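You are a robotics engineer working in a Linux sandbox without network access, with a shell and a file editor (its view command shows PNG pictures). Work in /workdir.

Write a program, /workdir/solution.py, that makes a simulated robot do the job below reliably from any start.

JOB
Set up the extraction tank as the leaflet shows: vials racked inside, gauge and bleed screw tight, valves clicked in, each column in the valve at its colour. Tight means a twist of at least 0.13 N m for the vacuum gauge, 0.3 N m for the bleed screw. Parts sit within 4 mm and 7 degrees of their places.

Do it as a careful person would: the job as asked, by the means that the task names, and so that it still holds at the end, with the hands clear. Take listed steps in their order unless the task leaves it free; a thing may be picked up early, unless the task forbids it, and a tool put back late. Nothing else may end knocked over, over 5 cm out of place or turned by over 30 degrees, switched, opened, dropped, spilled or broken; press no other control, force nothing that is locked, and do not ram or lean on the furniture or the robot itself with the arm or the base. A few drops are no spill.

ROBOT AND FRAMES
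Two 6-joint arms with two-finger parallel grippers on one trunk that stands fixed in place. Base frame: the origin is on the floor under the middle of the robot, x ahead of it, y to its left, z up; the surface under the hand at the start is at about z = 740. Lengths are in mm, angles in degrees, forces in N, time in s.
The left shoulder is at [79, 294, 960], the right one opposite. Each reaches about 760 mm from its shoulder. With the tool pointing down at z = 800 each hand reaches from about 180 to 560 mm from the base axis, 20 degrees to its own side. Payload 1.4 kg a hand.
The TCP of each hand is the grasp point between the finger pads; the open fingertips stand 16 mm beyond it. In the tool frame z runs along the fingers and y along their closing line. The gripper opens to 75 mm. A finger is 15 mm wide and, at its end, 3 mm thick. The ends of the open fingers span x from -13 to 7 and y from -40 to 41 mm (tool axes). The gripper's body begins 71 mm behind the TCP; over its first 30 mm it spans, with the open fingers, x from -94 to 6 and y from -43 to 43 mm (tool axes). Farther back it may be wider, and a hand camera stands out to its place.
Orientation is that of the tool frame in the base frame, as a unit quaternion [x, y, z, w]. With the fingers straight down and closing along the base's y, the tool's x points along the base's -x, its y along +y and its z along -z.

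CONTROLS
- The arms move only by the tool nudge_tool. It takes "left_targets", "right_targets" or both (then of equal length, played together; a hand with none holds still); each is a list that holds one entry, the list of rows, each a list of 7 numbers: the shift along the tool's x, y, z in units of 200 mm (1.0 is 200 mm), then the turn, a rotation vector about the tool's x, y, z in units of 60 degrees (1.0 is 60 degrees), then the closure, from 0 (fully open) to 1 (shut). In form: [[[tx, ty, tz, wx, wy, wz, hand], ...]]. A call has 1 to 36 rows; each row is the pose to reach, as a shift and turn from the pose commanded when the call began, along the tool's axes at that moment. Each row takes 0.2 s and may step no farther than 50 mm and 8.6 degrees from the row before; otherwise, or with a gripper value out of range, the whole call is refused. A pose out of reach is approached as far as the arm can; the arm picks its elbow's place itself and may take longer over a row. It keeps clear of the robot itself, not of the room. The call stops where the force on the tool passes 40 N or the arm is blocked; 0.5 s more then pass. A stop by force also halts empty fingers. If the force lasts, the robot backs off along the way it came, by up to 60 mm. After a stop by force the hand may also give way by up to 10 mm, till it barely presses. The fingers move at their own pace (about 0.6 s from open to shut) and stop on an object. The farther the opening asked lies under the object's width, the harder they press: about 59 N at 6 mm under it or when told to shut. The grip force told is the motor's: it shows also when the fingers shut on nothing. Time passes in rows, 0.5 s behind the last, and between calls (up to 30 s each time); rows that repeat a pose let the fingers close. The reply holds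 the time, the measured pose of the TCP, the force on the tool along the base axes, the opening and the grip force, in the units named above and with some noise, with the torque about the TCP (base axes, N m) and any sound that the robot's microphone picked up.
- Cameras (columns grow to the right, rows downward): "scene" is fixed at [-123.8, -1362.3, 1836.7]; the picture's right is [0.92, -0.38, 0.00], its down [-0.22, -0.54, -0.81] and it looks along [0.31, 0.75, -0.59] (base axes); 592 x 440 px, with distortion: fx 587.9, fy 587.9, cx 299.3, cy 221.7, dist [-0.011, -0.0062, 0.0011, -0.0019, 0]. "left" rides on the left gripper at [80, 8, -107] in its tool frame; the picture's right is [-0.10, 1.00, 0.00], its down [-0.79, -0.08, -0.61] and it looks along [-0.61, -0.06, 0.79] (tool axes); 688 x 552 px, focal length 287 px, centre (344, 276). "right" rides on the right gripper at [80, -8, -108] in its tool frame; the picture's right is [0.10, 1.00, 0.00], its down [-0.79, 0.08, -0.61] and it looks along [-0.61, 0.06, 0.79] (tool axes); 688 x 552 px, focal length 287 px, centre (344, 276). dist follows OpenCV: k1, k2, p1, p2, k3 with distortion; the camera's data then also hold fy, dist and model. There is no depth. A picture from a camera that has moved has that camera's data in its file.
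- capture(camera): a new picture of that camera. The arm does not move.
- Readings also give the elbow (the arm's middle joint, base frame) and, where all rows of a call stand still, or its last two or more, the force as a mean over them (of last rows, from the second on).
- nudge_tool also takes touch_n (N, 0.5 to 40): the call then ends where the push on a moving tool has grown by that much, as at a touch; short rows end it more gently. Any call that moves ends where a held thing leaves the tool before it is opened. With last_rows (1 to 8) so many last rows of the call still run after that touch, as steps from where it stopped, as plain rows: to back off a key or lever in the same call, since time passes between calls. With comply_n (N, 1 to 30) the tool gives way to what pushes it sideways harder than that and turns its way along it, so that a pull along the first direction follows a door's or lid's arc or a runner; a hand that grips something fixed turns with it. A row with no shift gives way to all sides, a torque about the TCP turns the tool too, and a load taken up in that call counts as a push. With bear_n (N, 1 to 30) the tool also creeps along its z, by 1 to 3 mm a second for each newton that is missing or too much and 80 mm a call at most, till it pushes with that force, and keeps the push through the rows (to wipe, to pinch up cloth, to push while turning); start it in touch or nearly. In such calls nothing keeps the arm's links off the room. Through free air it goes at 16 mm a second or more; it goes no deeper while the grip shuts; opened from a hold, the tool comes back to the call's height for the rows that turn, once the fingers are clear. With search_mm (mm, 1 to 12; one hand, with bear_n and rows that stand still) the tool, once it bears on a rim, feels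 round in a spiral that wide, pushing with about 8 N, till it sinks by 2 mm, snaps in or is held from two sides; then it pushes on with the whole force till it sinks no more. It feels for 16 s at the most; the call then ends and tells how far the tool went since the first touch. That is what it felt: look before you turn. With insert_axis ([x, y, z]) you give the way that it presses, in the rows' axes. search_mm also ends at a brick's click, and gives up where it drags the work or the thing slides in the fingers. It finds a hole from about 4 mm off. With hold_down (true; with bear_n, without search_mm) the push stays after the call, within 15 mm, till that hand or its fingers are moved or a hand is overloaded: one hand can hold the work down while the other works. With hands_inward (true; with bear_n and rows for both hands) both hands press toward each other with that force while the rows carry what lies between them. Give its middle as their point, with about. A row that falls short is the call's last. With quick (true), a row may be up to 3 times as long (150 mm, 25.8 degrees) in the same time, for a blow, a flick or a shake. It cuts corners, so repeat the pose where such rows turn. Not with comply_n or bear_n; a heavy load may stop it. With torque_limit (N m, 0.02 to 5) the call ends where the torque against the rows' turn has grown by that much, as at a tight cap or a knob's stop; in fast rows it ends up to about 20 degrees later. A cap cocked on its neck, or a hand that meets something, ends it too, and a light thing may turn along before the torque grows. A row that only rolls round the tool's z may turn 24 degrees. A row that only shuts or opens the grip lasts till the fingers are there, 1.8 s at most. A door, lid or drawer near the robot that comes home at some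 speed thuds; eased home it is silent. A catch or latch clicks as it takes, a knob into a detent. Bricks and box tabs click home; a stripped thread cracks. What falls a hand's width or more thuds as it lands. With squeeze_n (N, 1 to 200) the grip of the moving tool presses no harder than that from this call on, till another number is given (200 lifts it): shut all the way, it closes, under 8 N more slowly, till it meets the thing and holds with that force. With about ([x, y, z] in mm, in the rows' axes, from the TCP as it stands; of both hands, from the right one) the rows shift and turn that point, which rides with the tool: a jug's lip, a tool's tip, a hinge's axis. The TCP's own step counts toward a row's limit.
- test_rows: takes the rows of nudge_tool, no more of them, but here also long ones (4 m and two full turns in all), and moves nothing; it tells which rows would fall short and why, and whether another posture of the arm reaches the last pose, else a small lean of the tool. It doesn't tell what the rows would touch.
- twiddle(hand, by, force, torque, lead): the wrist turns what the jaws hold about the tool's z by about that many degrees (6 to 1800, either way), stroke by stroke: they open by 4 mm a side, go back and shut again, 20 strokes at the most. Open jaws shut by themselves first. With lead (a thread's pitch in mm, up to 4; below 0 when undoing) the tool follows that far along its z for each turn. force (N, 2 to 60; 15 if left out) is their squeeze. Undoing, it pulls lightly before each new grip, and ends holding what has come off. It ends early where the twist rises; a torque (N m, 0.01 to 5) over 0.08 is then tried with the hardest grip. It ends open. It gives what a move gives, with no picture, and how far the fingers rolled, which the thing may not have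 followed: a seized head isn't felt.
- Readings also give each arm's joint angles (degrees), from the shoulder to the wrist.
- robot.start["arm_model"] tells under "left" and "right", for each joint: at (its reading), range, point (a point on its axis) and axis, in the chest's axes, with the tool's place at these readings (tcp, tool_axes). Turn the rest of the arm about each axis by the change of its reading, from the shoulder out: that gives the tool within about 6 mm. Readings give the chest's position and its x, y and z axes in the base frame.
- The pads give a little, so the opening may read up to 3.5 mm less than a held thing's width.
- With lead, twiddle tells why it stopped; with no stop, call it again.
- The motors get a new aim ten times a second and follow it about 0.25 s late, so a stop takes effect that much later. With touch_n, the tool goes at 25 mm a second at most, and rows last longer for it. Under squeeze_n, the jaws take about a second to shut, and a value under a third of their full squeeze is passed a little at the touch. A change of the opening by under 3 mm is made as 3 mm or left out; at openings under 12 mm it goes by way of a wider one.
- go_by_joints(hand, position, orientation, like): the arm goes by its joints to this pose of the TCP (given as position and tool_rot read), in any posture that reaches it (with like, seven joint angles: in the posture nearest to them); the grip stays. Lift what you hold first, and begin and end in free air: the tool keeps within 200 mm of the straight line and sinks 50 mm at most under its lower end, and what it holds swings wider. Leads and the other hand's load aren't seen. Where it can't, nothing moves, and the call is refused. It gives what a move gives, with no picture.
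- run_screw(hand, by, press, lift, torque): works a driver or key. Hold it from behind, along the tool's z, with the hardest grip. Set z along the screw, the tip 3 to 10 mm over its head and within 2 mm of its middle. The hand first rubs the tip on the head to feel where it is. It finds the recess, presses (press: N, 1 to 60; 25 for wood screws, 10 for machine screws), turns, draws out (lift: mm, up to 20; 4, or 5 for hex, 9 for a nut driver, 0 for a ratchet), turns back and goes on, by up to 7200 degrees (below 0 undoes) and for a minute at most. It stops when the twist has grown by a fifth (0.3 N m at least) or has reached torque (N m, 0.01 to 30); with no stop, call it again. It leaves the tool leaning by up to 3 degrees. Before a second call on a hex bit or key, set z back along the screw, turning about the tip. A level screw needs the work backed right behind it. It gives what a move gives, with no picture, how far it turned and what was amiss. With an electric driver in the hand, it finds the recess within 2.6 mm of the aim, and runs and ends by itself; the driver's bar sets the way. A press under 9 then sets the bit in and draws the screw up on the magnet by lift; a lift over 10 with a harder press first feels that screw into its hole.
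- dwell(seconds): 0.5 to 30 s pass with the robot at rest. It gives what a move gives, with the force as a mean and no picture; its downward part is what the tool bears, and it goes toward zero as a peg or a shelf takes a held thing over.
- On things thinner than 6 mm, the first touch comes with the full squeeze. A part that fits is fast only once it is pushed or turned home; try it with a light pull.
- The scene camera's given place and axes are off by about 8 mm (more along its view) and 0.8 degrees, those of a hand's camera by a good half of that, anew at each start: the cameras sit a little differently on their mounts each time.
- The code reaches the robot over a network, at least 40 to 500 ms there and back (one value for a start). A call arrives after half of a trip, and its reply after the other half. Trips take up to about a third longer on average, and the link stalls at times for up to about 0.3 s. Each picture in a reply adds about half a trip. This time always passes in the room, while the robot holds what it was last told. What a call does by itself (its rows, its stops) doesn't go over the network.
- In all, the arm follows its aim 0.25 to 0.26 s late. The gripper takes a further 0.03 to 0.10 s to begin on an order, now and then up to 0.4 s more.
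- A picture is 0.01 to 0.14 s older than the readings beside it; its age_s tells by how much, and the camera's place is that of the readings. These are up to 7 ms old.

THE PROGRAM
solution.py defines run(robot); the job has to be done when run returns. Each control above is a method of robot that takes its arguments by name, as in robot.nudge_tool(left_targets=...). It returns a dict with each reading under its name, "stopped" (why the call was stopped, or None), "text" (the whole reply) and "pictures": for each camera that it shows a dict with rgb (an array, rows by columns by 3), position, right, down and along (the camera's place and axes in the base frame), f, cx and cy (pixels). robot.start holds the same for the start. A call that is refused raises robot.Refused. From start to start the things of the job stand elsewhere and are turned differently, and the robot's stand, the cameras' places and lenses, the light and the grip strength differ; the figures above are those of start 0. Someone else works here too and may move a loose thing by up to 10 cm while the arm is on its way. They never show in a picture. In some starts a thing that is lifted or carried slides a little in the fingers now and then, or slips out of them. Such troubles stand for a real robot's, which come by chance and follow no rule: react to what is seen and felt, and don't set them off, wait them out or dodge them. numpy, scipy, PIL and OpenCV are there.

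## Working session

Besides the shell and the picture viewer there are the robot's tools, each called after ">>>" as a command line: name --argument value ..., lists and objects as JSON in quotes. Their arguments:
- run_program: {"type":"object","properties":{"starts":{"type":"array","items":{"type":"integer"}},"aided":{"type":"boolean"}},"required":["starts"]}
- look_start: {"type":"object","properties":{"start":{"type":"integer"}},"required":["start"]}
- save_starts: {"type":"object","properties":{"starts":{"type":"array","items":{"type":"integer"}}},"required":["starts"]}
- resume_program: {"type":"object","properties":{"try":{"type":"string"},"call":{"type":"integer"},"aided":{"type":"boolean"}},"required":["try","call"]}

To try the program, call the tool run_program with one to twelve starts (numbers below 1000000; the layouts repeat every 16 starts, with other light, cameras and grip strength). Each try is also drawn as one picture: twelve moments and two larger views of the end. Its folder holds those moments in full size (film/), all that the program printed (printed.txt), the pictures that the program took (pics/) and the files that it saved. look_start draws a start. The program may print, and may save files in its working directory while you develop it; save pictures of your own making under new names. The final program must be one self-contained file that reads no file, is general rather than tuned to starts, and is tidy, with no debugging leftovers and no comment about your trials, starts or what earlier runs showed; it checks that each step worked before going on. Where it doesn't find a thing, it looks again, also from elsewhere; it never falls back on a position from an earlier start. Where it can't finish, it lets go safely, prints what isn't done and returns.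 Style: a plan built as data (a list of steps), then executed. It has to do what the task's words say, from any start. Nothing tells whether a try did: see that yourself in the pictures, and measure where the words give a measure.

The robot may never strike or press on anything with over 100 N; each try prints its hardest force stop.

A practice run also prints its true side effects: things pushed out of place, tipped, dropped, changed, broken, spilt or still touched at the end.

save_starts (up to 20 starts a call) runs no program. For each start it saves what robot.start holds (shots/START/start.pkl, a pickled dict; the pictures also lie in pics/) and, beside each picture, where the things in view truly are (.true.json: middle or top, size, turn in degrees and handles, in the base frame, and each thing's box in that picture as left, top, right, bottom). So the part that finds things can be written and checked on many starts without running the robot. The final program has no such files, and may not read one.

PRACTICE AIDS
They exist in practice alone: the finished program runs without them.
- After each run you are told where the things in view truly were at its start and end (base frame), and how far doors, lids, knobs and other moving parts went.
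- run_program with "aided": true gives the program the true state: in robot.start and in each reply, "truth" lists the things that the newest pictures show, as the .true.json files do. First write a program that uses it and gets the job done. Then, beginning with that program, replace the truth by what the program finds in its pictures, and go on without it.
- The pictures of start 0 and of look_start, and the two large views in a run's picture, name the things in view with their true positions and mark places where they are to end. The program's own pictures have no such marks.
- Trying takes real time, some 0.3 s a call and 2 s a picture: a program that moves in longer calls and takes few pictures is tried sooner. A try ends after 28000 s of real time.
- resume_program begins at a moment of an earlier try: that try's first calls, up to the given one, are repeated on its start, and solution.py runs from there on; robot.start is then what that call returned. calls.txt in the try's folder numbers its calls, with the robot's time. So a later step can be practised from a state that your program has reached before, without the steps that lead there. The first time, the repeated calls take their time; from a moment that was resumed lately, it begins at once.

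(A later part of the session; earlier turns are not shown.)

```bash
cd /workdir && ls -la . src dev | head -120 && wc -l src/*.py
```

```text
.:
total 204
drwxr-xr-x 13 agent agent   4096 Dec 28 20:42 .
drwxr-xr-x 22 root  root    4096 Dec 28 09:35 ..
drwxr-xr-x  2 agent agent   4096 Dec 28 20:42 dev
drwxr-xr-x  3 agent agent   4096 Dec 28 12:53 old
drwxr-xr-x  2 agent agent   4096 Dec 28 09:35 pics
drwxr-xr-x 68 agent agent   4096 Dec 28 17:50 runs
drwxr-xr-x 18 agent agent   4096 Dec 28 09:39 shots
-rw-r--r--  1 agent agent 144760 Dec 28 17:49 solution.py
drwxr-xr-x  2 agent agent   4096 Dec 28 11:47 src
drwxr-xr-x  2 agent agent   4096 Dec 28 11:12 src_ctx3
drwxr-xr-x  2 agent agent   4096 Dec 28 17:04 src_v10
drwxr-xr-x  2 agent agent   4096 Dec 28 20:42 src_v12
drwxr-xr-x  3 agent agent   4096 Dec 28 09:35 start0
drwxr-xr-x  2 agent agent   4096 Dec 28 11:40 v

dev:
total 85600
drwxr-xr-x  2 agent agent     4096 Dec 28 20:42 .
drwxr-xr-x 13 agent agent     4096 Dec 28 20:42 ..
-rw-r--r--  1 agent agent      772 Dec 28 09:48 ba.py
-rw-r--r--  1 agent agent 43501263 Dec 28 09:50 ba0.pkl
-rw-r--r--  1 agent agent 43464347 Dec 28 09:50 ba0b.pkl
-rw-r--r--  1 agent agent     4764 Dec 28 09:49 ba2.py
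-rw-r--r--  1 agent agent     3164 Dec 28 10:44 ba3.py
-rw-r--r--  1 agent agent     2317 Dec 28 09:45 base0.py
-rw-r--r--  1 agent agent     2219 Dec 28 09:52 base1.py
-rw-r--r--  1 agent agent     1425 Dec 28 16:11 brief.py
-rwxr-xr-x  1 agent agent      138 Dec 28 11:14 build.sh
-rw-r--r--  1 agent agent     1820 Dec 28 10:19 cal.py
-rw-r--r--  1 agent agent      670 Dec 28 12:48 calls.py
-rw-r--r--  1 agent agent    69517 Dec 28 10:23 cams.pkl
-rw-r--r--  1 agent agent   162811 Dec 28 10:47 cams7.pkl
-rw-r--r--  1 agent agent     6130 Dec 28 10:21 dims.py
-rw-r--r--  1 agent agent     4960 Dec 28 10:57 dims2.py
-rw-r--r--  1 agent agent     3214 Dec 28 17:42 dry.py
-rw-r--r--  1 agent agent      740 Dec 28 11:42 edge.py
-rw-r--r--  1 agent agent     1549 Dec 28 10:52 evalfit.py
-rw-r--r--  1 agent agent     1424 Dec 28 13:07 exp10.py
-rw-r--r--  1 agent agent     4558 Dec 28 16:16 exp11.py
-rw-r--r--  1 agent agent     1925 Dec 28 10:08 exp6.py
-rw-r--r--  1 agent agent     2054 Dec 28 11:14 exp8.py
-rw-r--r--  1 agent agent      298 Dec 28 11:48 exp9.py
-rw-r--r--  1 agent agent     1986 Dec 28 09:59 exp_head.py
-rw-r--r--  1 agent agent     1323 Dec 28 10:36 expcal.py
-rw-r--r--  1 agent agent     3842 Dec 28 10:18 fingers.py
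-rw-r--r--  1 agent agent     2110 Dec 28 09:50 fitk.py
-rw-r--r--  1 agent agent     4419 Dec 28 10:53 found0.pkl
-rw-r--r--  1 agent agent     4231 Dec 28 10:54 found1.pkl
-rw-r--r--  1 agent agent     3857 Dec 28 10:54 found2.pkl
-rw-r--r--  1 agent agent     3863 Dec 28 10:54 found3.pkl
-rw-r--r--  1 agent agent     4229 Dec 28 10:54 found5.pkl
-rw-r--r--  1 agent agent      772 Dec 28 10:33 gt.py
-rw-r--r--  1 agent agent     2020 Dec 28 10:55 gt7.py
-rw-r--r--  1 agent agent     8885 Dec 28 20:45 head.py
-rw-r--r--  1 agent agent     1996 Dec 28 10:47 kfit.py
-rw-r--r--  1 agent agent     2142 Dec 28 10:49 kfit2.py
-rw-r--r--  1 agent agent     2471 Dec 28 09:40 kin.py
-rw-r--r--  1 agent agent     1230 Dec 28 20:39 leant.py
-rwxr-xr-x  1 agent agent      459 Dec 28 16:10 lg.sh
-rw-r--r--  1 agent agent     1842 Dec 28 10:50 lib.py
-rw-r--r--  1 agent agent     5445 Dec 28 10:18 mounts.pkl
-rw-r--r--  1 agent agent     1461 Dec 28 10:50 mounts7.pkl
-rw-r--r--  1 agent agent     3407 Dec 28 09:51 pick.py
-rw-r--r--  1 agent agent     1945 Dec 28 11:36 plan_test.py
-rw-r--r--  1 agent agent      930 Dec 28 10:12 plot.py
-rw-r--r--  1 agent agent     1456 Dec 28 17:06 refit.py
-rw-r--r--  1 agent agent     2651 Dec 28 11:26 rep.py
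-rw-r--r--  1 agent agent      833 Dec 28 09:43 sheet.py
-rw-r--r--  1 agent agent     1731 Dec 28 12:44 show.py
-rw-r--r--  1 agent agent     2564 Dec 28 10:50 srch.py
-rw-r--r--  1 agent agent     1062 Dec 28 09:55 stiff.py
-rw-r--r--  1 agent agent      744 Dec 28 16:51 strokes.py
-rw-r--r--  1 agent agent      275 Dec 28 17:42 sub.py
-rw-r--r--  1 agent agent     1454 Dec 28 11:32 sv.py
-rw-r--r--  1 agent agent      773 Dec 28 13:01 svshow.py
-rw-r--r--  1 agent agent      723 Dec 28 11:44 t.py
-rw-r--r--  1 agent agent      583 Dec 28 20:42 t_rack.py
-rw-r--r--  1 agent agent     1108 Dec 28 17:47 t_seek.py
-rw-r--r--  1 agent agent      185 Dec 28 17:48 t_survey.py
-rw-r--r--  1 agent agent     1186 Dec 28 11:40 topview.py
-rw-r--r--  1 agent agent     4389 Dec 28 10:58 true0.pkl
-rw-r--r--  1 agent agent     4389 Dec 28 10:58 true6.pkl
-rw-r--r--  1 agent agent     4389 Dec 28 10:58 true8.pkl
-rw-r--r--  1 agent agent      289 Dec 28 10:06 truth.py
-rw-r--r--  1 agent agent      856 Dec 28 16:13 twist.py
-rw-r--r--  1 agent agent     5254 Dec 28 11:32 world0.pkl
-rw-r--r--  1 agent agent     5254 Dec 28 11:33 world1.pkl
-rw-r--r--  1 agent agent     5254 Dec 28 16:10 world10.pkl
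-rw-r--r--  1 agent agent     5254 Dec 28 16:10 world11.pkl
-rw-r--r--  1 agent agent     5254 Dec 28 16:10 world12.pkl
-rw-r--r--  1 agent agent     5254 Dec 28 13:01 world13.pkl
-rw-r--r--  1 agent agent     5254 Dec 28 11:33 world14.pkl
-rw-r--r--  1 agent agent     5254 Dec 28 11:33 world15.pkl
-rw-r--r--  1 agent agent     5254 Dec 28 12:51 world2.pkl
-rw-r--r--  1 agent agent     5254 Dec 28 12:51 world3.pkl
-rw-r--r--  1 agent agent     5254 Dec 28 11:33 world4.pkl
-rw-r--r--  1 agent agent     5254 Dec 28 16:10 world5.pkl
-rw-r--r--  1 agent agent     5254 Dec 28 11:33 world6.pkl
-rw-r--r--  1 agent agent     5254 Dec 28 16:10 world7.pkl
-rw-r--r--  1 agent agent     5254 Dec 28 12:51 world8.pkl
-rw-r--r--  1 agent agent     5254 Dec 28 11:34 world9.pkl
-rw-r--r--  1 agent agent      652 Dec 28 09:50 zoom.py

src:
total 168
drwxr-xr-x  2 agent agent  4096 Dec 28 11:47 .
drwxr-xr-x 13 agent agent  4096 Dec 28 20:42 ..
-rw-r--r--  1 agent agent 13102 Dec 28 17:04 a_motion.py
-rw-r--r--  1 agent agent 11435 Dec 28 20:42 b_shapes.py
-rw-r--r--  1 agent agent 25016 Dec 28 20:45 c_sight.py
-rw-r--r--  1 agent agent 15551 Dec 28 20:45 d_search.py
-rw-r--r--  1 agent agent  9048 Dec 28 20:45 e_room.py
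-rw-r--r--  1 agent agent 17745 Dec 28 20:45 f_eyes.py
-rw-r--r--  1 agent agent 12488 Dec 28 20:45 g_grips.py
-rw-r--r--  1 agent agent 27170 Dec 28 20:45 h_hands.py
-rw-r--r--  1 agent agent  8830 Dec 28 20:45 i_job.py
   301 src/a_motion.py
   186 src/b_shapes.py
   504 src/c_sight.py
   253 src/d_search.py
   170 src/e_room.py
   320 src/f_eyes.py
   211 src/g_grips.py
   511 src/h_hands.py
   194 src/i_job.py
  2650 total
```

```bash
cd /workdir && cat src/a_motion.py src/b_shapes.py
```

```text
import re
from collections import namedtuple
from functools import cached_property, lru_cache
from itertools import product

import cv2
import numpy as np
from scipy.spatial.transform import Rotation

UP = np.array([0.0, 0.0, 1.0])
BENCH = 740.0
JOINTS = [0, 1, 3, 4, 5, 6]
SPRINGS = np.array([80.0, 80.0, 80.0, 10.0, 10.0, 10.0])     # N m per radian
DEAD_BAND = np.radians([0.43, 0.86, 0.6, 0.6, 0.4, 0.52])    # first guess, refined while moving
BACKLASH = np.radians([0.15, 0.06, 0.0, 0.05, 0.08, 0.06])
LINK_MASSES = [1.5, 1.0, 0.45, 0.4, 0.7]
FULL_OPENING = 75.0


class Trouble(Exception):
    """A step did not work as it should."""


# ---------------------------------------------------------------- geometry

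def unit(v):
    v = np.asarray(v, float)
    return v / np.maximum(np.linalg.norm(v, axis=-1, keepdims=True), 1e-12)


def norm(v):
    return float(np.linalg.norm(v))


def cross(a, b):
    return np.array([a[1] * b[2] - a[2] * b[1], a[2] * b[0] - a[0] * b[2], a[0] * b[1] - a[1] * b[0]])


def angle_about(axis, a, b):
    """The turn in radians about a unit axis that takes a toward b."""
    return np.arctan2(axis @ cross(a, b), a @ b - (a @ axis) * (b @ axis))


def turn(v):
    return cv2.Rodrigues(np.asarray(v, float))[0]


def turn_of(R):
    return Rotation.from_matrix(R).as_rotvec()


def frame(p=(0, 0, 0), R=np.eye(3)):
    T = np.eye(4)
    T[:3, :3], T[:3, 3] = R, p
    return T


def inverse(T):
    return frame(-T[:3, :3].T @ T[:3, 3], T[:3, :3].T)


def apply(T, points):
    return np.asarray(points, float) @ T[:3, :3].T + T[:3, 3]


def shifted(T, d):
    return frame(T[:3, 3] + d, T[:3, :3])


def blend(A, B, s):
    return frame(A[:3, 3] + s * (B[:3, 3] - A[:3, 3]),
                 turn(s * turn_of(B[:3, :3] @ A[:3, :3].T)) @ A[:3, :3])


def gap(A, B):
    """Distance in mm and angle in degrees between two frames."""
    return norm(A[:3, 3] - B[:3, 3]), np.degrees(norm(turn_of(A[:3, :3] @ B[:3, :3].T)))


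def spin(degrees):
    return turn([0, 0, np.radians(degrees)])


def heading(v):
    return float(np.degrees(np.arctan2(v[1], v[0])))


def wrap(degrees, period=360.0):
    return (degrees + period / 2) % period - period / 2


def tool(p, yaw=0.0, pitch=0.0):
    """Tool frame that faces along yaw; pitch 0 points down, 90 points level. The pads stay upright."""
    return frame(p, spin(yaw) @ turn([0, -np.radians(pitch), 0]) @ np.diag([-1.0, 1.0, -1.0]))


# ---------------------------------------------------------------- arms

class Chain:
    """Kinematics of one arm."""

    def __init__(self, model, chest):
        self.at = np.radians(np.array(model["at"])[JOINTS])
        self.low, self.high = np.radians(np.array(model["range"])[JOINTS]).T
        self.points = np.array(model["point"])[JOINTS] + chest
        self.axes = unit(np.array(model["axis"])[JOINTS])
        axes = Rotation.from_matrix(np.array(model["tool_axes"]).T).as_matrix()
        self.home = frame(np.array(model["tcp"]) + chest, axes)
        self.home_wrist = self.points[4] + self.axes[4] * (self.axes[4] @ (self.points[5] - self.points[4]))
        self.wrist = apply(inverse(self.home), self.home_wrist)
        self.low[2] = self.at[2] - angle_about(self.axes[1], *np.diff(self.points[1:4], axis=0))    # elbow straight

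    def forward(self, q):
        """The tool frame, and a point on and the direction of each joint's axis."""
        R, t = np.eye(3), np.zeros(3)
        points, axes = np.empty((6, 3)), np.empty((6, 3))
        for j in range(6):
            points[j], axes[j] = R @ self.points[j] + t, R @ self.axes[j]
            R = R @ turn(self.axes[j] * (q[j] - self.at[j]))
            t = points[j] - R @ self.points[j]
        return frame(t, R) @ self.home, points, axes

    def jacobian(self, q):
        T, points, axes = self.forward(q)
        return np.vstack([np.cross(axes, T[:3, 3] - points).T, axes.T])

    def solve(self, T):
        """Joint angles with the elbow up for a tool frame, whatever their ranges; None if it is too far."""
        (post, shoulder, elbow, knee), (pan, pitch, _, _, bend, roll) = self.points[:4], self.axes
        wrist = apply(T, self.wrist)
        first = angle_about(pan, self.home_wrist - post, wrist - post)
        back = turn(-first * pan)
        R, wrist = back @ T[:3, :3] @ self.home[:3, :3].T, post + back @ (wrist - post)
        fifth = np.arccos(np.clip(pitch @ R @ roll * np.sign(pitch @ cross(roll, bend)), -1, 1)) - self.at[4]
        total = angle_about(pitch, turn(fifth * bend) @ roll, R @ roll)
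        sixth = angle_about(roll, pitch, (turn(total * pitch) @ turn(fifth * bend)).T @ R @ pitch)
        span = wrist - turn(total * pitch) @ (self.home_wrist - knee) - shoulder
        upper, lower = elbow - shoulder, knee - elbow
        cosine = (span @ span - upper @ upper - lower @ lower) / (2 * norm(upper) * norm(lower))
        if abs(cosine) > 1:
            return None
        third = np.arccos(cosine) + self.low[2] - self.at[2]
        second = angle_about(pitch, upper + turn(third * pitch) @ lower, span)
        return wrap(self.at + [first, second, third, total - second - third, fifth, sixth], 2 * np.pi)

    def strength(self, q):
        """How many newtons the arm can bear down with before a joint yields too far."""
        return float((0.19 * SPRINGS / np.maximum(1e-3 * np.abs(self.jacobian(q)[2]), 1e-6)).min())

    def weight_torques(self, q):
        T, points, axes = self.forward(q)
        centres = np.array([(points[1] + points[2]) / 2, (points[2] + points[3]) / 2,
                            (points[3] + points[4]) / 2, points[4], points[5] + 30 * T[:3, 2]])
        moments = np.array(LINK_MASSES)[:, None] * centres
        torques = np.zeros(6)
        for j in range(1, 6):
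            lever = moments[j - 1:].sum(0) - sum(LINK_MASSES[j - 1:]) * points[j]
            torques[j] = -9.81e-3 * (lever[1] * axes[j, 0] - lever[0] * axes[j, 1])
        return torques


class Drive:
    """Moves one arm by joint paths and makes up for its soft, sticky joints."""

    def __init__(self, name, start):
        self.name = name
        self.chain = Chain(start["arm_model"][name], np.array([0.0, 0.0, round(start["chest position"][2])]))
        self.closure = max(0.0, 1 - start[name + "_opening"] / FULL_OPENING)
        self.q = None
        self.read(start)
        self.lag = np.stack([np.zeros(6), DEAD_BAND], 1)          # per joint: bias and half dead band
        self.lag_cov = np.array([np.diag([0.01 ** 2, (0.4 * w) ** 2]) for w in DEAD_BAND])
        self.anchor()

    def read(self, reply):
        name = self.name
        self.told = frame(reply[name + "_position"], Rotation.from_quat(reply[name + "_tool_rot"]).as_matrix())
        rough = np.radians(np.array(reply[name + "_joint angles"])[JOINTS])
        T = self.chain.forward(rough)[0]
        J = self.chain.jacobian(rough) * np.array([10, 10, 10, 1e3, 1e3, 1e3])[:, None]
        error = np.r_[10 * (self.told[:3, 3] - T[:3, 3]), 1e3 * turn_of(self.told[:3, :3] @ T[:3, :3].T)]
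        self.motors = rough + np.linalg.solve(J.T @ J + 1e6 * np.eye(6), J.T @ error)
        self.trail(self.motors if self.q is None else self.q)
        self.opening = reply[name + "_opening"]
        self.grip_force = reply[name + "_grip_force"]
        self.force = np.array(reply[name + "_contact_force"])
        self.torque = np.array(reply[name + "_ft_torque"])

    def trail(self, before):
        """The joints stay where they were before, as far as the gears' backlash lets them."""
        self.q = np.clip(before, self.motors - BACKLASH, self.motors + BACKLASH)

    def anchor(self):
        """Takes the command to be where the arm is, after a call that moved it by itself."""
        self.aim = self.motors.copy()
        self.way = np.zeros(6)
        self.lag[:, 0] = 0
        self.unsettle(0.015)

    def unsettle(self, radians):
        self.lag_cov[:, 0, 0] += radians ** 2

    def aims(self, path, wrench=None):
        """Commanded joint angles that make the arm follow a path while it pushes with a wrench."""
        out, way, mark = [], self.way.copy(), self.q.copy()
        for k, q in enumerate(path):
            moving = np.abs(q - mark) > np.radians(0.04)
            way[moving] = np.sign(q - mark)[moving]
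            mark[moving] = q[moving]
            aim = q + self.lag[:, 0] + self.lag[:, 1] * way
            if wrench is not None:
                aim = aim + self.chain.jacobian(q).T @ (wrench[k] * [1e-3, 1e-3, 1e-3, 1, 1, 1]) / SPRINGS
            out.append(np.clip(aim, self.chain.low + 0.004, self.chain.high - 0.004))
        return out, way

    def learn(self, before):
        """Updates the friction model from where a move through free air has ended."""
        travel = np.abs(self.q - before).max()
        for j in range(6):
            P = self.lag_cov[j] + np.diag([(0.0012 + 0.012 * min(travel, 1.0)) ** 2, 0.0003 ** 2])
            h = np.array([1.0, self.way[j]])
            gain = P @ h / (h @ P @ h + 0.0006 ** 2)
            self.lag[j] += gain * (self.aim[j] - self.q[j] - h @ self.lag[j])
            self.lag[j, 1] = np.clip(self.lag[j, 1], 0.2 * DEAD_BAND[j], 2.5 * DEAD_BAND[j])
            self.lag_cov[j] = P - np.outer(gain, h @ P)

    def batch(self, aims):
        """How many of some commanded postures fit into one call, whose turn has to stay under half a circle."""
        origin = self.chain.forward(self.aim)[0]
        return next((k for k, aim in enumerate(aims[:36]) if gap(origin, self.chain.forward(aim)[0])[1] > 150), len(aims[:36]))

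    def rows(self, aims):
        origin = inverse(self.chain.forward(self.aim)[0])
        frames = [origin @ self.chain.forward(aim)[0] for aim in aims]
        return [[float(v) for v in np.r_[T[:3, 3] / 200, np.degrees(turn_of(T[:3, :3])) / 60, self.closure]] for T in frames]


class Body:
    """Both arms, and the calls that move them."""

    def __init__(self, robot):
        self.robot = robot
        self.drives = {name: Drive(name, robot.start) for name in ("left", "right")}
        self.snaps = 0                            # how often something has been heard to snap in
        self.stop = ""                            # why the last call was stopped

    def take(self, reply):
        for drive in self.drives.values():
            drive.read(reply)
        self.stop = reply["stopped"] or ""
        self.snaps += any(line.startswith("heard") and ("snap" in line or "click" in line) for line in reply["text"].splitlines())
        return reply

    def readings(self):
        return {name: (drive.q, drive.opening) for name, drive in self.drives.items()}

    def send(self, aims, **options):
        """Plays commanded joint paths of equal length; says whether they ran to their end."""
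        drives = [self.drives[name] for name in aims]
        rows = {drive.name: [] for drive in drives}
        last = {drive.name: drive.aim for drive in drives}
        for k in range(len(aims[drives[0].name])):
            steps = [gap(d.chain.forward(last[d.name])[0], d.chain.forward(aims[d.name][k])[0]) for d in drives]
            parts = int(max(max(mm / 44, degrees / 7.6) for mm, degrees in steps)) + 1
            for name in rows:
                rows[name] += [last[name] + (aims[name][k] - last[name]) * (i + 1) / parts for i in range(parts)]
                last[name] = aims[name][k]
        while rows[drives[0].name]:
            count = min(drive.batch(rows[drive.name]) for drive in drives)
            targets = {drive.name + "_targets": [drive.rows(rows[drive.name][:count])] for drive in drives}
            reply = self.take(self.robot.nudge_tool(**targets, **options))
            short = re.search(r"out of reach.*?row (\d+)", reply["text"])
            for drive in drives:
                drive.aim = rows[drive.name][(int(short[1]) if short else count) - 1]
                del rows[drive.name][:count]
                if reply["stopped"]:
                    drive.anchor()
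                elif short:
                    drive.unsettle(0.01)
            if reply["stopped"] or short:
                return False
        return True

    def follow(self, paths, wrenches=None, slop=np.inf, **options):
        """Moves along joint paths, one per arm; a miss of under slop mm is put down to the joints' friction."""
        count = max(len(path) for path in paths.values())
        aims, before = {}, {}
        for name, path in paths.items():
            drive = self.drives[name]
            before[name] = drive.q
            aims[name], drive.way = drive.aims(path, (wrenches or {}).get(name))
            aims[name] += [aims[name][-1]] * (count - len(path))
        done = self.send(aims, **options)
        for name, path in paths.items() if done else ():
            drive, came = self.drives[name], before[name].copy()
            for q in path:
                came = np.where(np.abs(q - path[-1]) > np.radians(1), q, came)
            drive.trail(came)
            if gap(drive.told, drive.chain.forward(path[-1])[0])[0] < slop:
                drive.learn(before[name])
        return done

# ---------------------------------------------------------------- shapes

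# Colours of upward faces, as multiples of the bench's colour.
TONES = {
    "black": (0.39, 0.4, 0.42), "hole": (0.18, 0.18, 0.18), "white": (1.45, 1.45, 1.47), "grey": (1.22, 1.25, 1.28),
    "floor": (1.06, 1.14, 1.13), "slate": (0.72, 0.78, 0.88), "teal": (0.53, 0.8, 0.95), "brown": (0.64, 0.42, 0.33),
    "pit": (0.33, 0.5, 0.6), "brass": (1.2, 0.93, 0.3), "red": (1.21, 0.47, 0.45), "yellow": (1.41, 1.18, 0.39), "green": (0.44, 0.96, 0.57),
    "blue": (0.43, 0.7, 1.33), "purple": (0.81, 0.53, 1.1), "glass": None,
}
COLOURS = ["red", "yellow", "green", "blue", "purple"]
PITCH = 34.0                                      # between ports, and between the rack's holes
SLOTS = [PITCH * (k - 2) for k in range(5)]
STORES = [48.0 * (k - 2) for k in range(5)]       # holes of the strips that the small parts come in
STUD = 111.6
FACES = [(0, 1, 2), (4, 5, 6), (0, 1, 4), (2, 3, 6), (0, 2, 4), (1, 3, 5)]
SEAMS = [(a, a | bit) for a in range(8) for bit in (1, 2, 4) if not a & bit]


def brick(x, y, z, tone):
    """A box; a single number stands for a half width."""
    x, y = [(-v, v) if np.isscalar(v) else v for v in (x, y)]
    return np.array([[a, b, c] for a in x for b in y for c in z], float), tone


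def rod(radius, z, tone, x=0.0):
    return np.array([x, 0.0, radius, *z]), tone


def walls(x, y, thickness, z, tone):
    return [brick(x, sorted((s * y, s * (y - thickness))), z, tone) for s in (-1, 1)] + \
           [brick(sorted((s * x, s * (x - thickness))), y - thickness, z, tone) for s in (-1, 1)]


def spaced(a, b, step):
    count = max(1, int(round(norm(b - a) / step)))
    return a + (b - a) * ((np.arange(count) + 0.5) / count)[:, None]


class Shape:
    """A rigid thing made of six-sided bricks and of rods along its z."""

    def __init__(self, *solids, shaded_to=-np.inf):
        self.shaded_to = shaded_to                # edges under this height are lost in the thing's own shadow
        bricks = [(data, tone) for data, tone in solids if data.ndim == 2]
        rods = [(data, tone) for data, tone in solids if data.ndim == 1]
        self.corners = np.array([data for data, _ in bricks]).reshape(-1, 8, 3)
        self.rods = np.array([data for data, _ in rods]).reshape(-1, 5)
        self.opaque = np.array([TONES[tone] is not None for _, tone in bricks], bool)
        self.tones = np.array([TONES[tone] for _, tone in bricks + rods if TONES[tone]])
        a, b, c = (self.corners[:, list(k)] for k in zip(*FACES))
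        normals = unit(np.cross(b - a, c - a))
        normals *= np.sign(((a - self.corners.mean(1, keepdims=True)) * normals).sum(2, keepdims=True))
        self.normals, self.offsets = normals, (normals * a).sum(2)
        ends = [self.rods[:, [0, 1, k]] + self.rods[:, [2]] * [x, y, 0]
                for k in (3, 4) for x, y in ((1, 0), (-1, 0), (0, 1), (0, -1))]
        self.extremes = np.vstack([self.corners.reshape(-1, 3)] + ends)
        self.centre = (self.extremes.min(0) + self.extremes.max(0)) / 2
        self.half = self.extremes.max(0) - self.centre
        self.radius = np.linalg.norm(self.extremes - self.centre, axis=1).max()

    def cast(self, eye, rays):
        """For each unit ray from the eye: how far it goes, and the tone and the normal of what it hits."""
        reach, normals = [], []
        if self.opaque.any():
            faces = self.normals[self.opaque]
            slope = (rays @ faces.reshape(-1, 3).T).reshape(len(rays), -1, 6)
            t = (self.offsets[self.opaque] - faces @ eye) / np.where(np.abs(slope) < 1e-9, 1e-9, slope)
            entering = np.where(slope < 0, t, -np.inf)
            near = entering.max(2)
            reach.append(np.where((near > 0) & (near < np.where(slope >= 0, t, np.inf).min(2)), near, np.inf))
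            normals.append(faces[np.arange(len(faces)), entering.argmax(2)])
        if len(self.rods):
            start, flat = eye[:2] - self.rods[:, :2], rays[:, :2]
            a, b = (flat ** 2).sum(1, keepdims=True) + 1e-12, flat @ start.T
            square = b ** 2 - a * ((start ** 2).sum(1) - self.rods[:, 2] ** 2)
            root = np.sqrt(np.maximum(square, 0))
            caps = (self.rods[:, 3:] - eye[2]) / np.where(np.abs(rays[:, 2]) < 1e-9, 1e-9, rays[:, 2])[:, None, None]
            side = (-b - root) / a
            near, far = np.maximum(side, caps.min(2)), np.minimum((-b + root) / a, caps.max(2))
            reach.append(np.where((square > 0) & (near > 0) & (near < far), near, np.inf))
            radial = np.dstack([(start + side[..., None] * flat[:, None]) / self.rods[:, 2:3], np.zeros_like(side)])
            normals.append(np.where((side < near)[..., None], -np.sign(rays[:, 2])[:, None, None] * UP, radial))
        reach = np.hstack(reach)
        rows, first = np.arange(len(rays)), reach.argmin(1)
        return reach[rows, first], self.tones[first], np.concatenate(normals, 1)[rows, first]

    def edges(self, eye, step):
        """Points and directions of the edges and outlines that may show from the eye."""
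        points, directions = [], []
        for corners, normals, offsets in zip(*(a[self.opaque] for a in (self.corners, self.normals, self.offsets))):
            facing = np.abs(corners @ normals.T - offsets)[:, normals @ eye > offsets] < 1e-3
            flat = abs(corners[1, 2] - corners[0, 2]) < 0.2
            for a, b in SEAMS:
                if (facing[a] & facing[b]).any() and (a & b & 1 or not flat):
                    points.append(spaced(corners[a], corners[b], step))
                    directions.append(np.tile(unit(corners[b] - corners[a]), (len(points[-1]), 1)))
        for x, y, radius, low, high in self.rods:
            angles = np.linspace(0, 2 * np.pi, max(8, int(2 * np.pi * radius / step)), endpoint=False)
            ring = np.c_[np.cos(angles), np.sin(angles), 0 * angles]
            for z in ([high] if high - low < 0.2 else [low, high]):
                points.append([x, y, z] + radius * ring)
                directions.append(np.cross(UP, ring))
            away = eye[:2] - [x, y]
            if high - low > 1 and norm(away) > radius:
                for sign in (-1, 1):
                    angle = np.arctan2(away[1], away[0]) + sign * np.arccos(radius / norm(away))
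                    foot = np.array([x + radius * np.cos(angle), y + radius * np.sin(angle), low])
                    points.append(spaced(foot, foot + (high - low) * UP, step))
                    directions.append(np.tile(UP, (len(points[-1]), 1)))
        points, directions = np.vstack(points), np.vstack(directions)
        return points[points[:, 2] > self.shaded_to], directions[points[:, 2] > self.shaded_to]

    @cached_property
    def cloud(self):
        """Points on the surface, a few millimetres apart."""
        points = []
        for corners in self.corners:
            for a, b, c in FACES:
                u, v = corners[b] - corners[a], corners[c] - corners[a]
                s, t = (w.reshape(-1, 1) for w in np.meshgrid(*(np.linspace(0, 1, int(norm(w) / 8) + 2) for w in (u, v))))
                points.append(corners[a] + s * u + t * v + s * t * (corners[b | c] - corners[b] - v))
        for x, y, radius, low, high in self.rods:
            s, t = np.meshgrid(np.linspace(0, 2 * np.pi, int(0.8 * radius) + 6, endpoint=False),
                               np.linspace(low, high, int((high - low) / 8) + 2))
            points.append(np.c_[x + radius * np.cos(s.ravel()), y + radius * np.sin(s.ravel()), t.ravel()])
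        points = np.vstack(points)
        return points[np.unique(np.round(points / 1.5), axis=0, return_index=True)[1]]

    def distance(self, points):
        """How far each point is from the shape at least; below zero inside."""
        found = [np.full(len(points), np.inf)]
        if len(self.corners):
            beyond = (points @ self.normals.reshape(-1, 3).T).reshape(len(points), -1, 6) - self.offsets
            found.append(beyond.max(2).min(1))
        for x, y, radius, low, high in self.rods:
            found.append(np.maximum(np.hypot(points[:, 0] - x, points[:, 1] - y) - radius,
                                    np.maximum(low - points[:, 2], points[:, 2] - high)))
        return np.min(found, 0)


def decal(z):
    return z, z + 0.1


SHAPES = {
    "tank": Shape(brick(142, 50, (0, 7), "black"), brick(130.2, 39, (7, 12.7), "floor"),
                  *walls(130, 39, 7, (12.7, 92), "glass"), *walls(130.4, 39.2, 7.5, (92, 92.7), "black")),
    "rack": Shape(brick(121, 30, (0, 2.8), "teal"), brick(99.8, 14, (2.8, 9.2), "teal"), brick(99.8, 14, (32, 51.7), "teal"),
                  *[brick(sorted((92.4 * s, 99.8 * s)), 14, (9.2, 32), "teal") for s in (-1, 1)],
                  *[brick(sorted((92.4 * s, 99.8 * s)), 9.6, (51.7, 69.3), "teal") for s in (-1, 1)],
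                  *[rod(8.3, decal(51.7), "pit", x) for x in SLOTS]),
    "lid": Shape(brick(122, 31, (0, 6), "black"), brick(130, 39, (6, 11.9), "grey"), brick(126, 15.1, (11.9, 25.6), "grey"),
                 *[brick((x - 12, x + 12), y, decal(11.9), colour)
                   for x, colour in zip(SLOTS, COLOURS) for y in ((-35, -19), (19, 35))],
                 *[rod(3.3, decal(25.6), "hole", x) for x in SLOTS],
                 *[rod(4.8, (25.6, 37), "grey", x) for x in (-STUD, STUD)], shaded_to=10),
    "strip": Shape(brick(117.8, 16, (0, 14), "slate"), *[rod(3.8, decal(14), "hole", x) for x in STORES]),
    "tray": Shape(brick(117.8, 19, (0, 24.3), "slate")),
    "vial": Shape(rod(7.4, (0, 66), "brown"), rod(6.3, decal(66), "hole")),
    "gauge": Shape(rod(9.3, (0, 14.5), "brass"), rod(20, (14.5, 33), "black"), rod(18.2, decal(33), "white")),
    "screw": Shape(rod(9.1, (0, 13.3), "brass"), rod(13, (13.3, 26), "brass")),
    "valve": Shape(rod(3.1, (0, 10), "white"), rod(5.6, (10, 18), "black"), rod(7.2, (18, 32), "black"),
                   rod(3.8, decal(32), "hole")),
    **{colour: Shape(rod(3, (0, 10), "white"), rod(7.4, (10, 23), "white"), rod(7.4, (23, 54.5), colour),
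                     rod(7.4, (54.5, 67.7), "white"), rod(9.6, (67.7, 70), "white")) for colour in COLOURS},
}

TRUNK = Shape(brick((-65, 158), 428, (780, 855), "black"), brick((-70, 10), 40, (855, 1500), "black"),
              *[brick((0, 120), (y - 55, y + 55), (855, 1030), "black") for y in (-300, 300)])

# Cuts through a finger along the tool's z: z, front x, back x, thickness.
FINGER = np.array([[16, 4, -3, 2], [13, 6.5, -6.3, 2.5], [6, 6.5, -12.5, 3.7], [-2, 6.5, -19.1, 5.2],
                   [-12, 6.5, -25.3, 6.8], [-27, 6.5, -34.8, 12.9], [-42, 6.5, -45, 19.3], [-71, 6.5, -94, 24]])


@lru_cache(maxsize=None)
def gripper(opening, side):
    """The hand in its tool frame; side is 1 for the left hand and -1 for the right."""
    fingers = [(np.array([[cut[1 + a], sign * (opening / 2 + b * cut[3]), cut[0]]
                          for a in (0, 1) for b in (0, 1) for cut in pair]), "black")
               for sign in (-1, 1) for pair in zip(FINGER, FINGER[1:])]
    camera = apply(frame([80, 8 * side, -107.5], turn([0, np.radians(-37.7), 0])), brick((-42, 8), 15, (-27, 3), "glass")[0])
    return Shape(*fingers, brick((-94, 7), max(43, opening / 2 + 22), (-101, -71), "black"),
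                 brick((-80, 2), opening / 2 + 1, (-71, -62), "black"),
                 rod(33, (-215, -101), "black", -44), (camera, "glass"), brick((-15, 70), 12, (-143, -120), "glass"))
```

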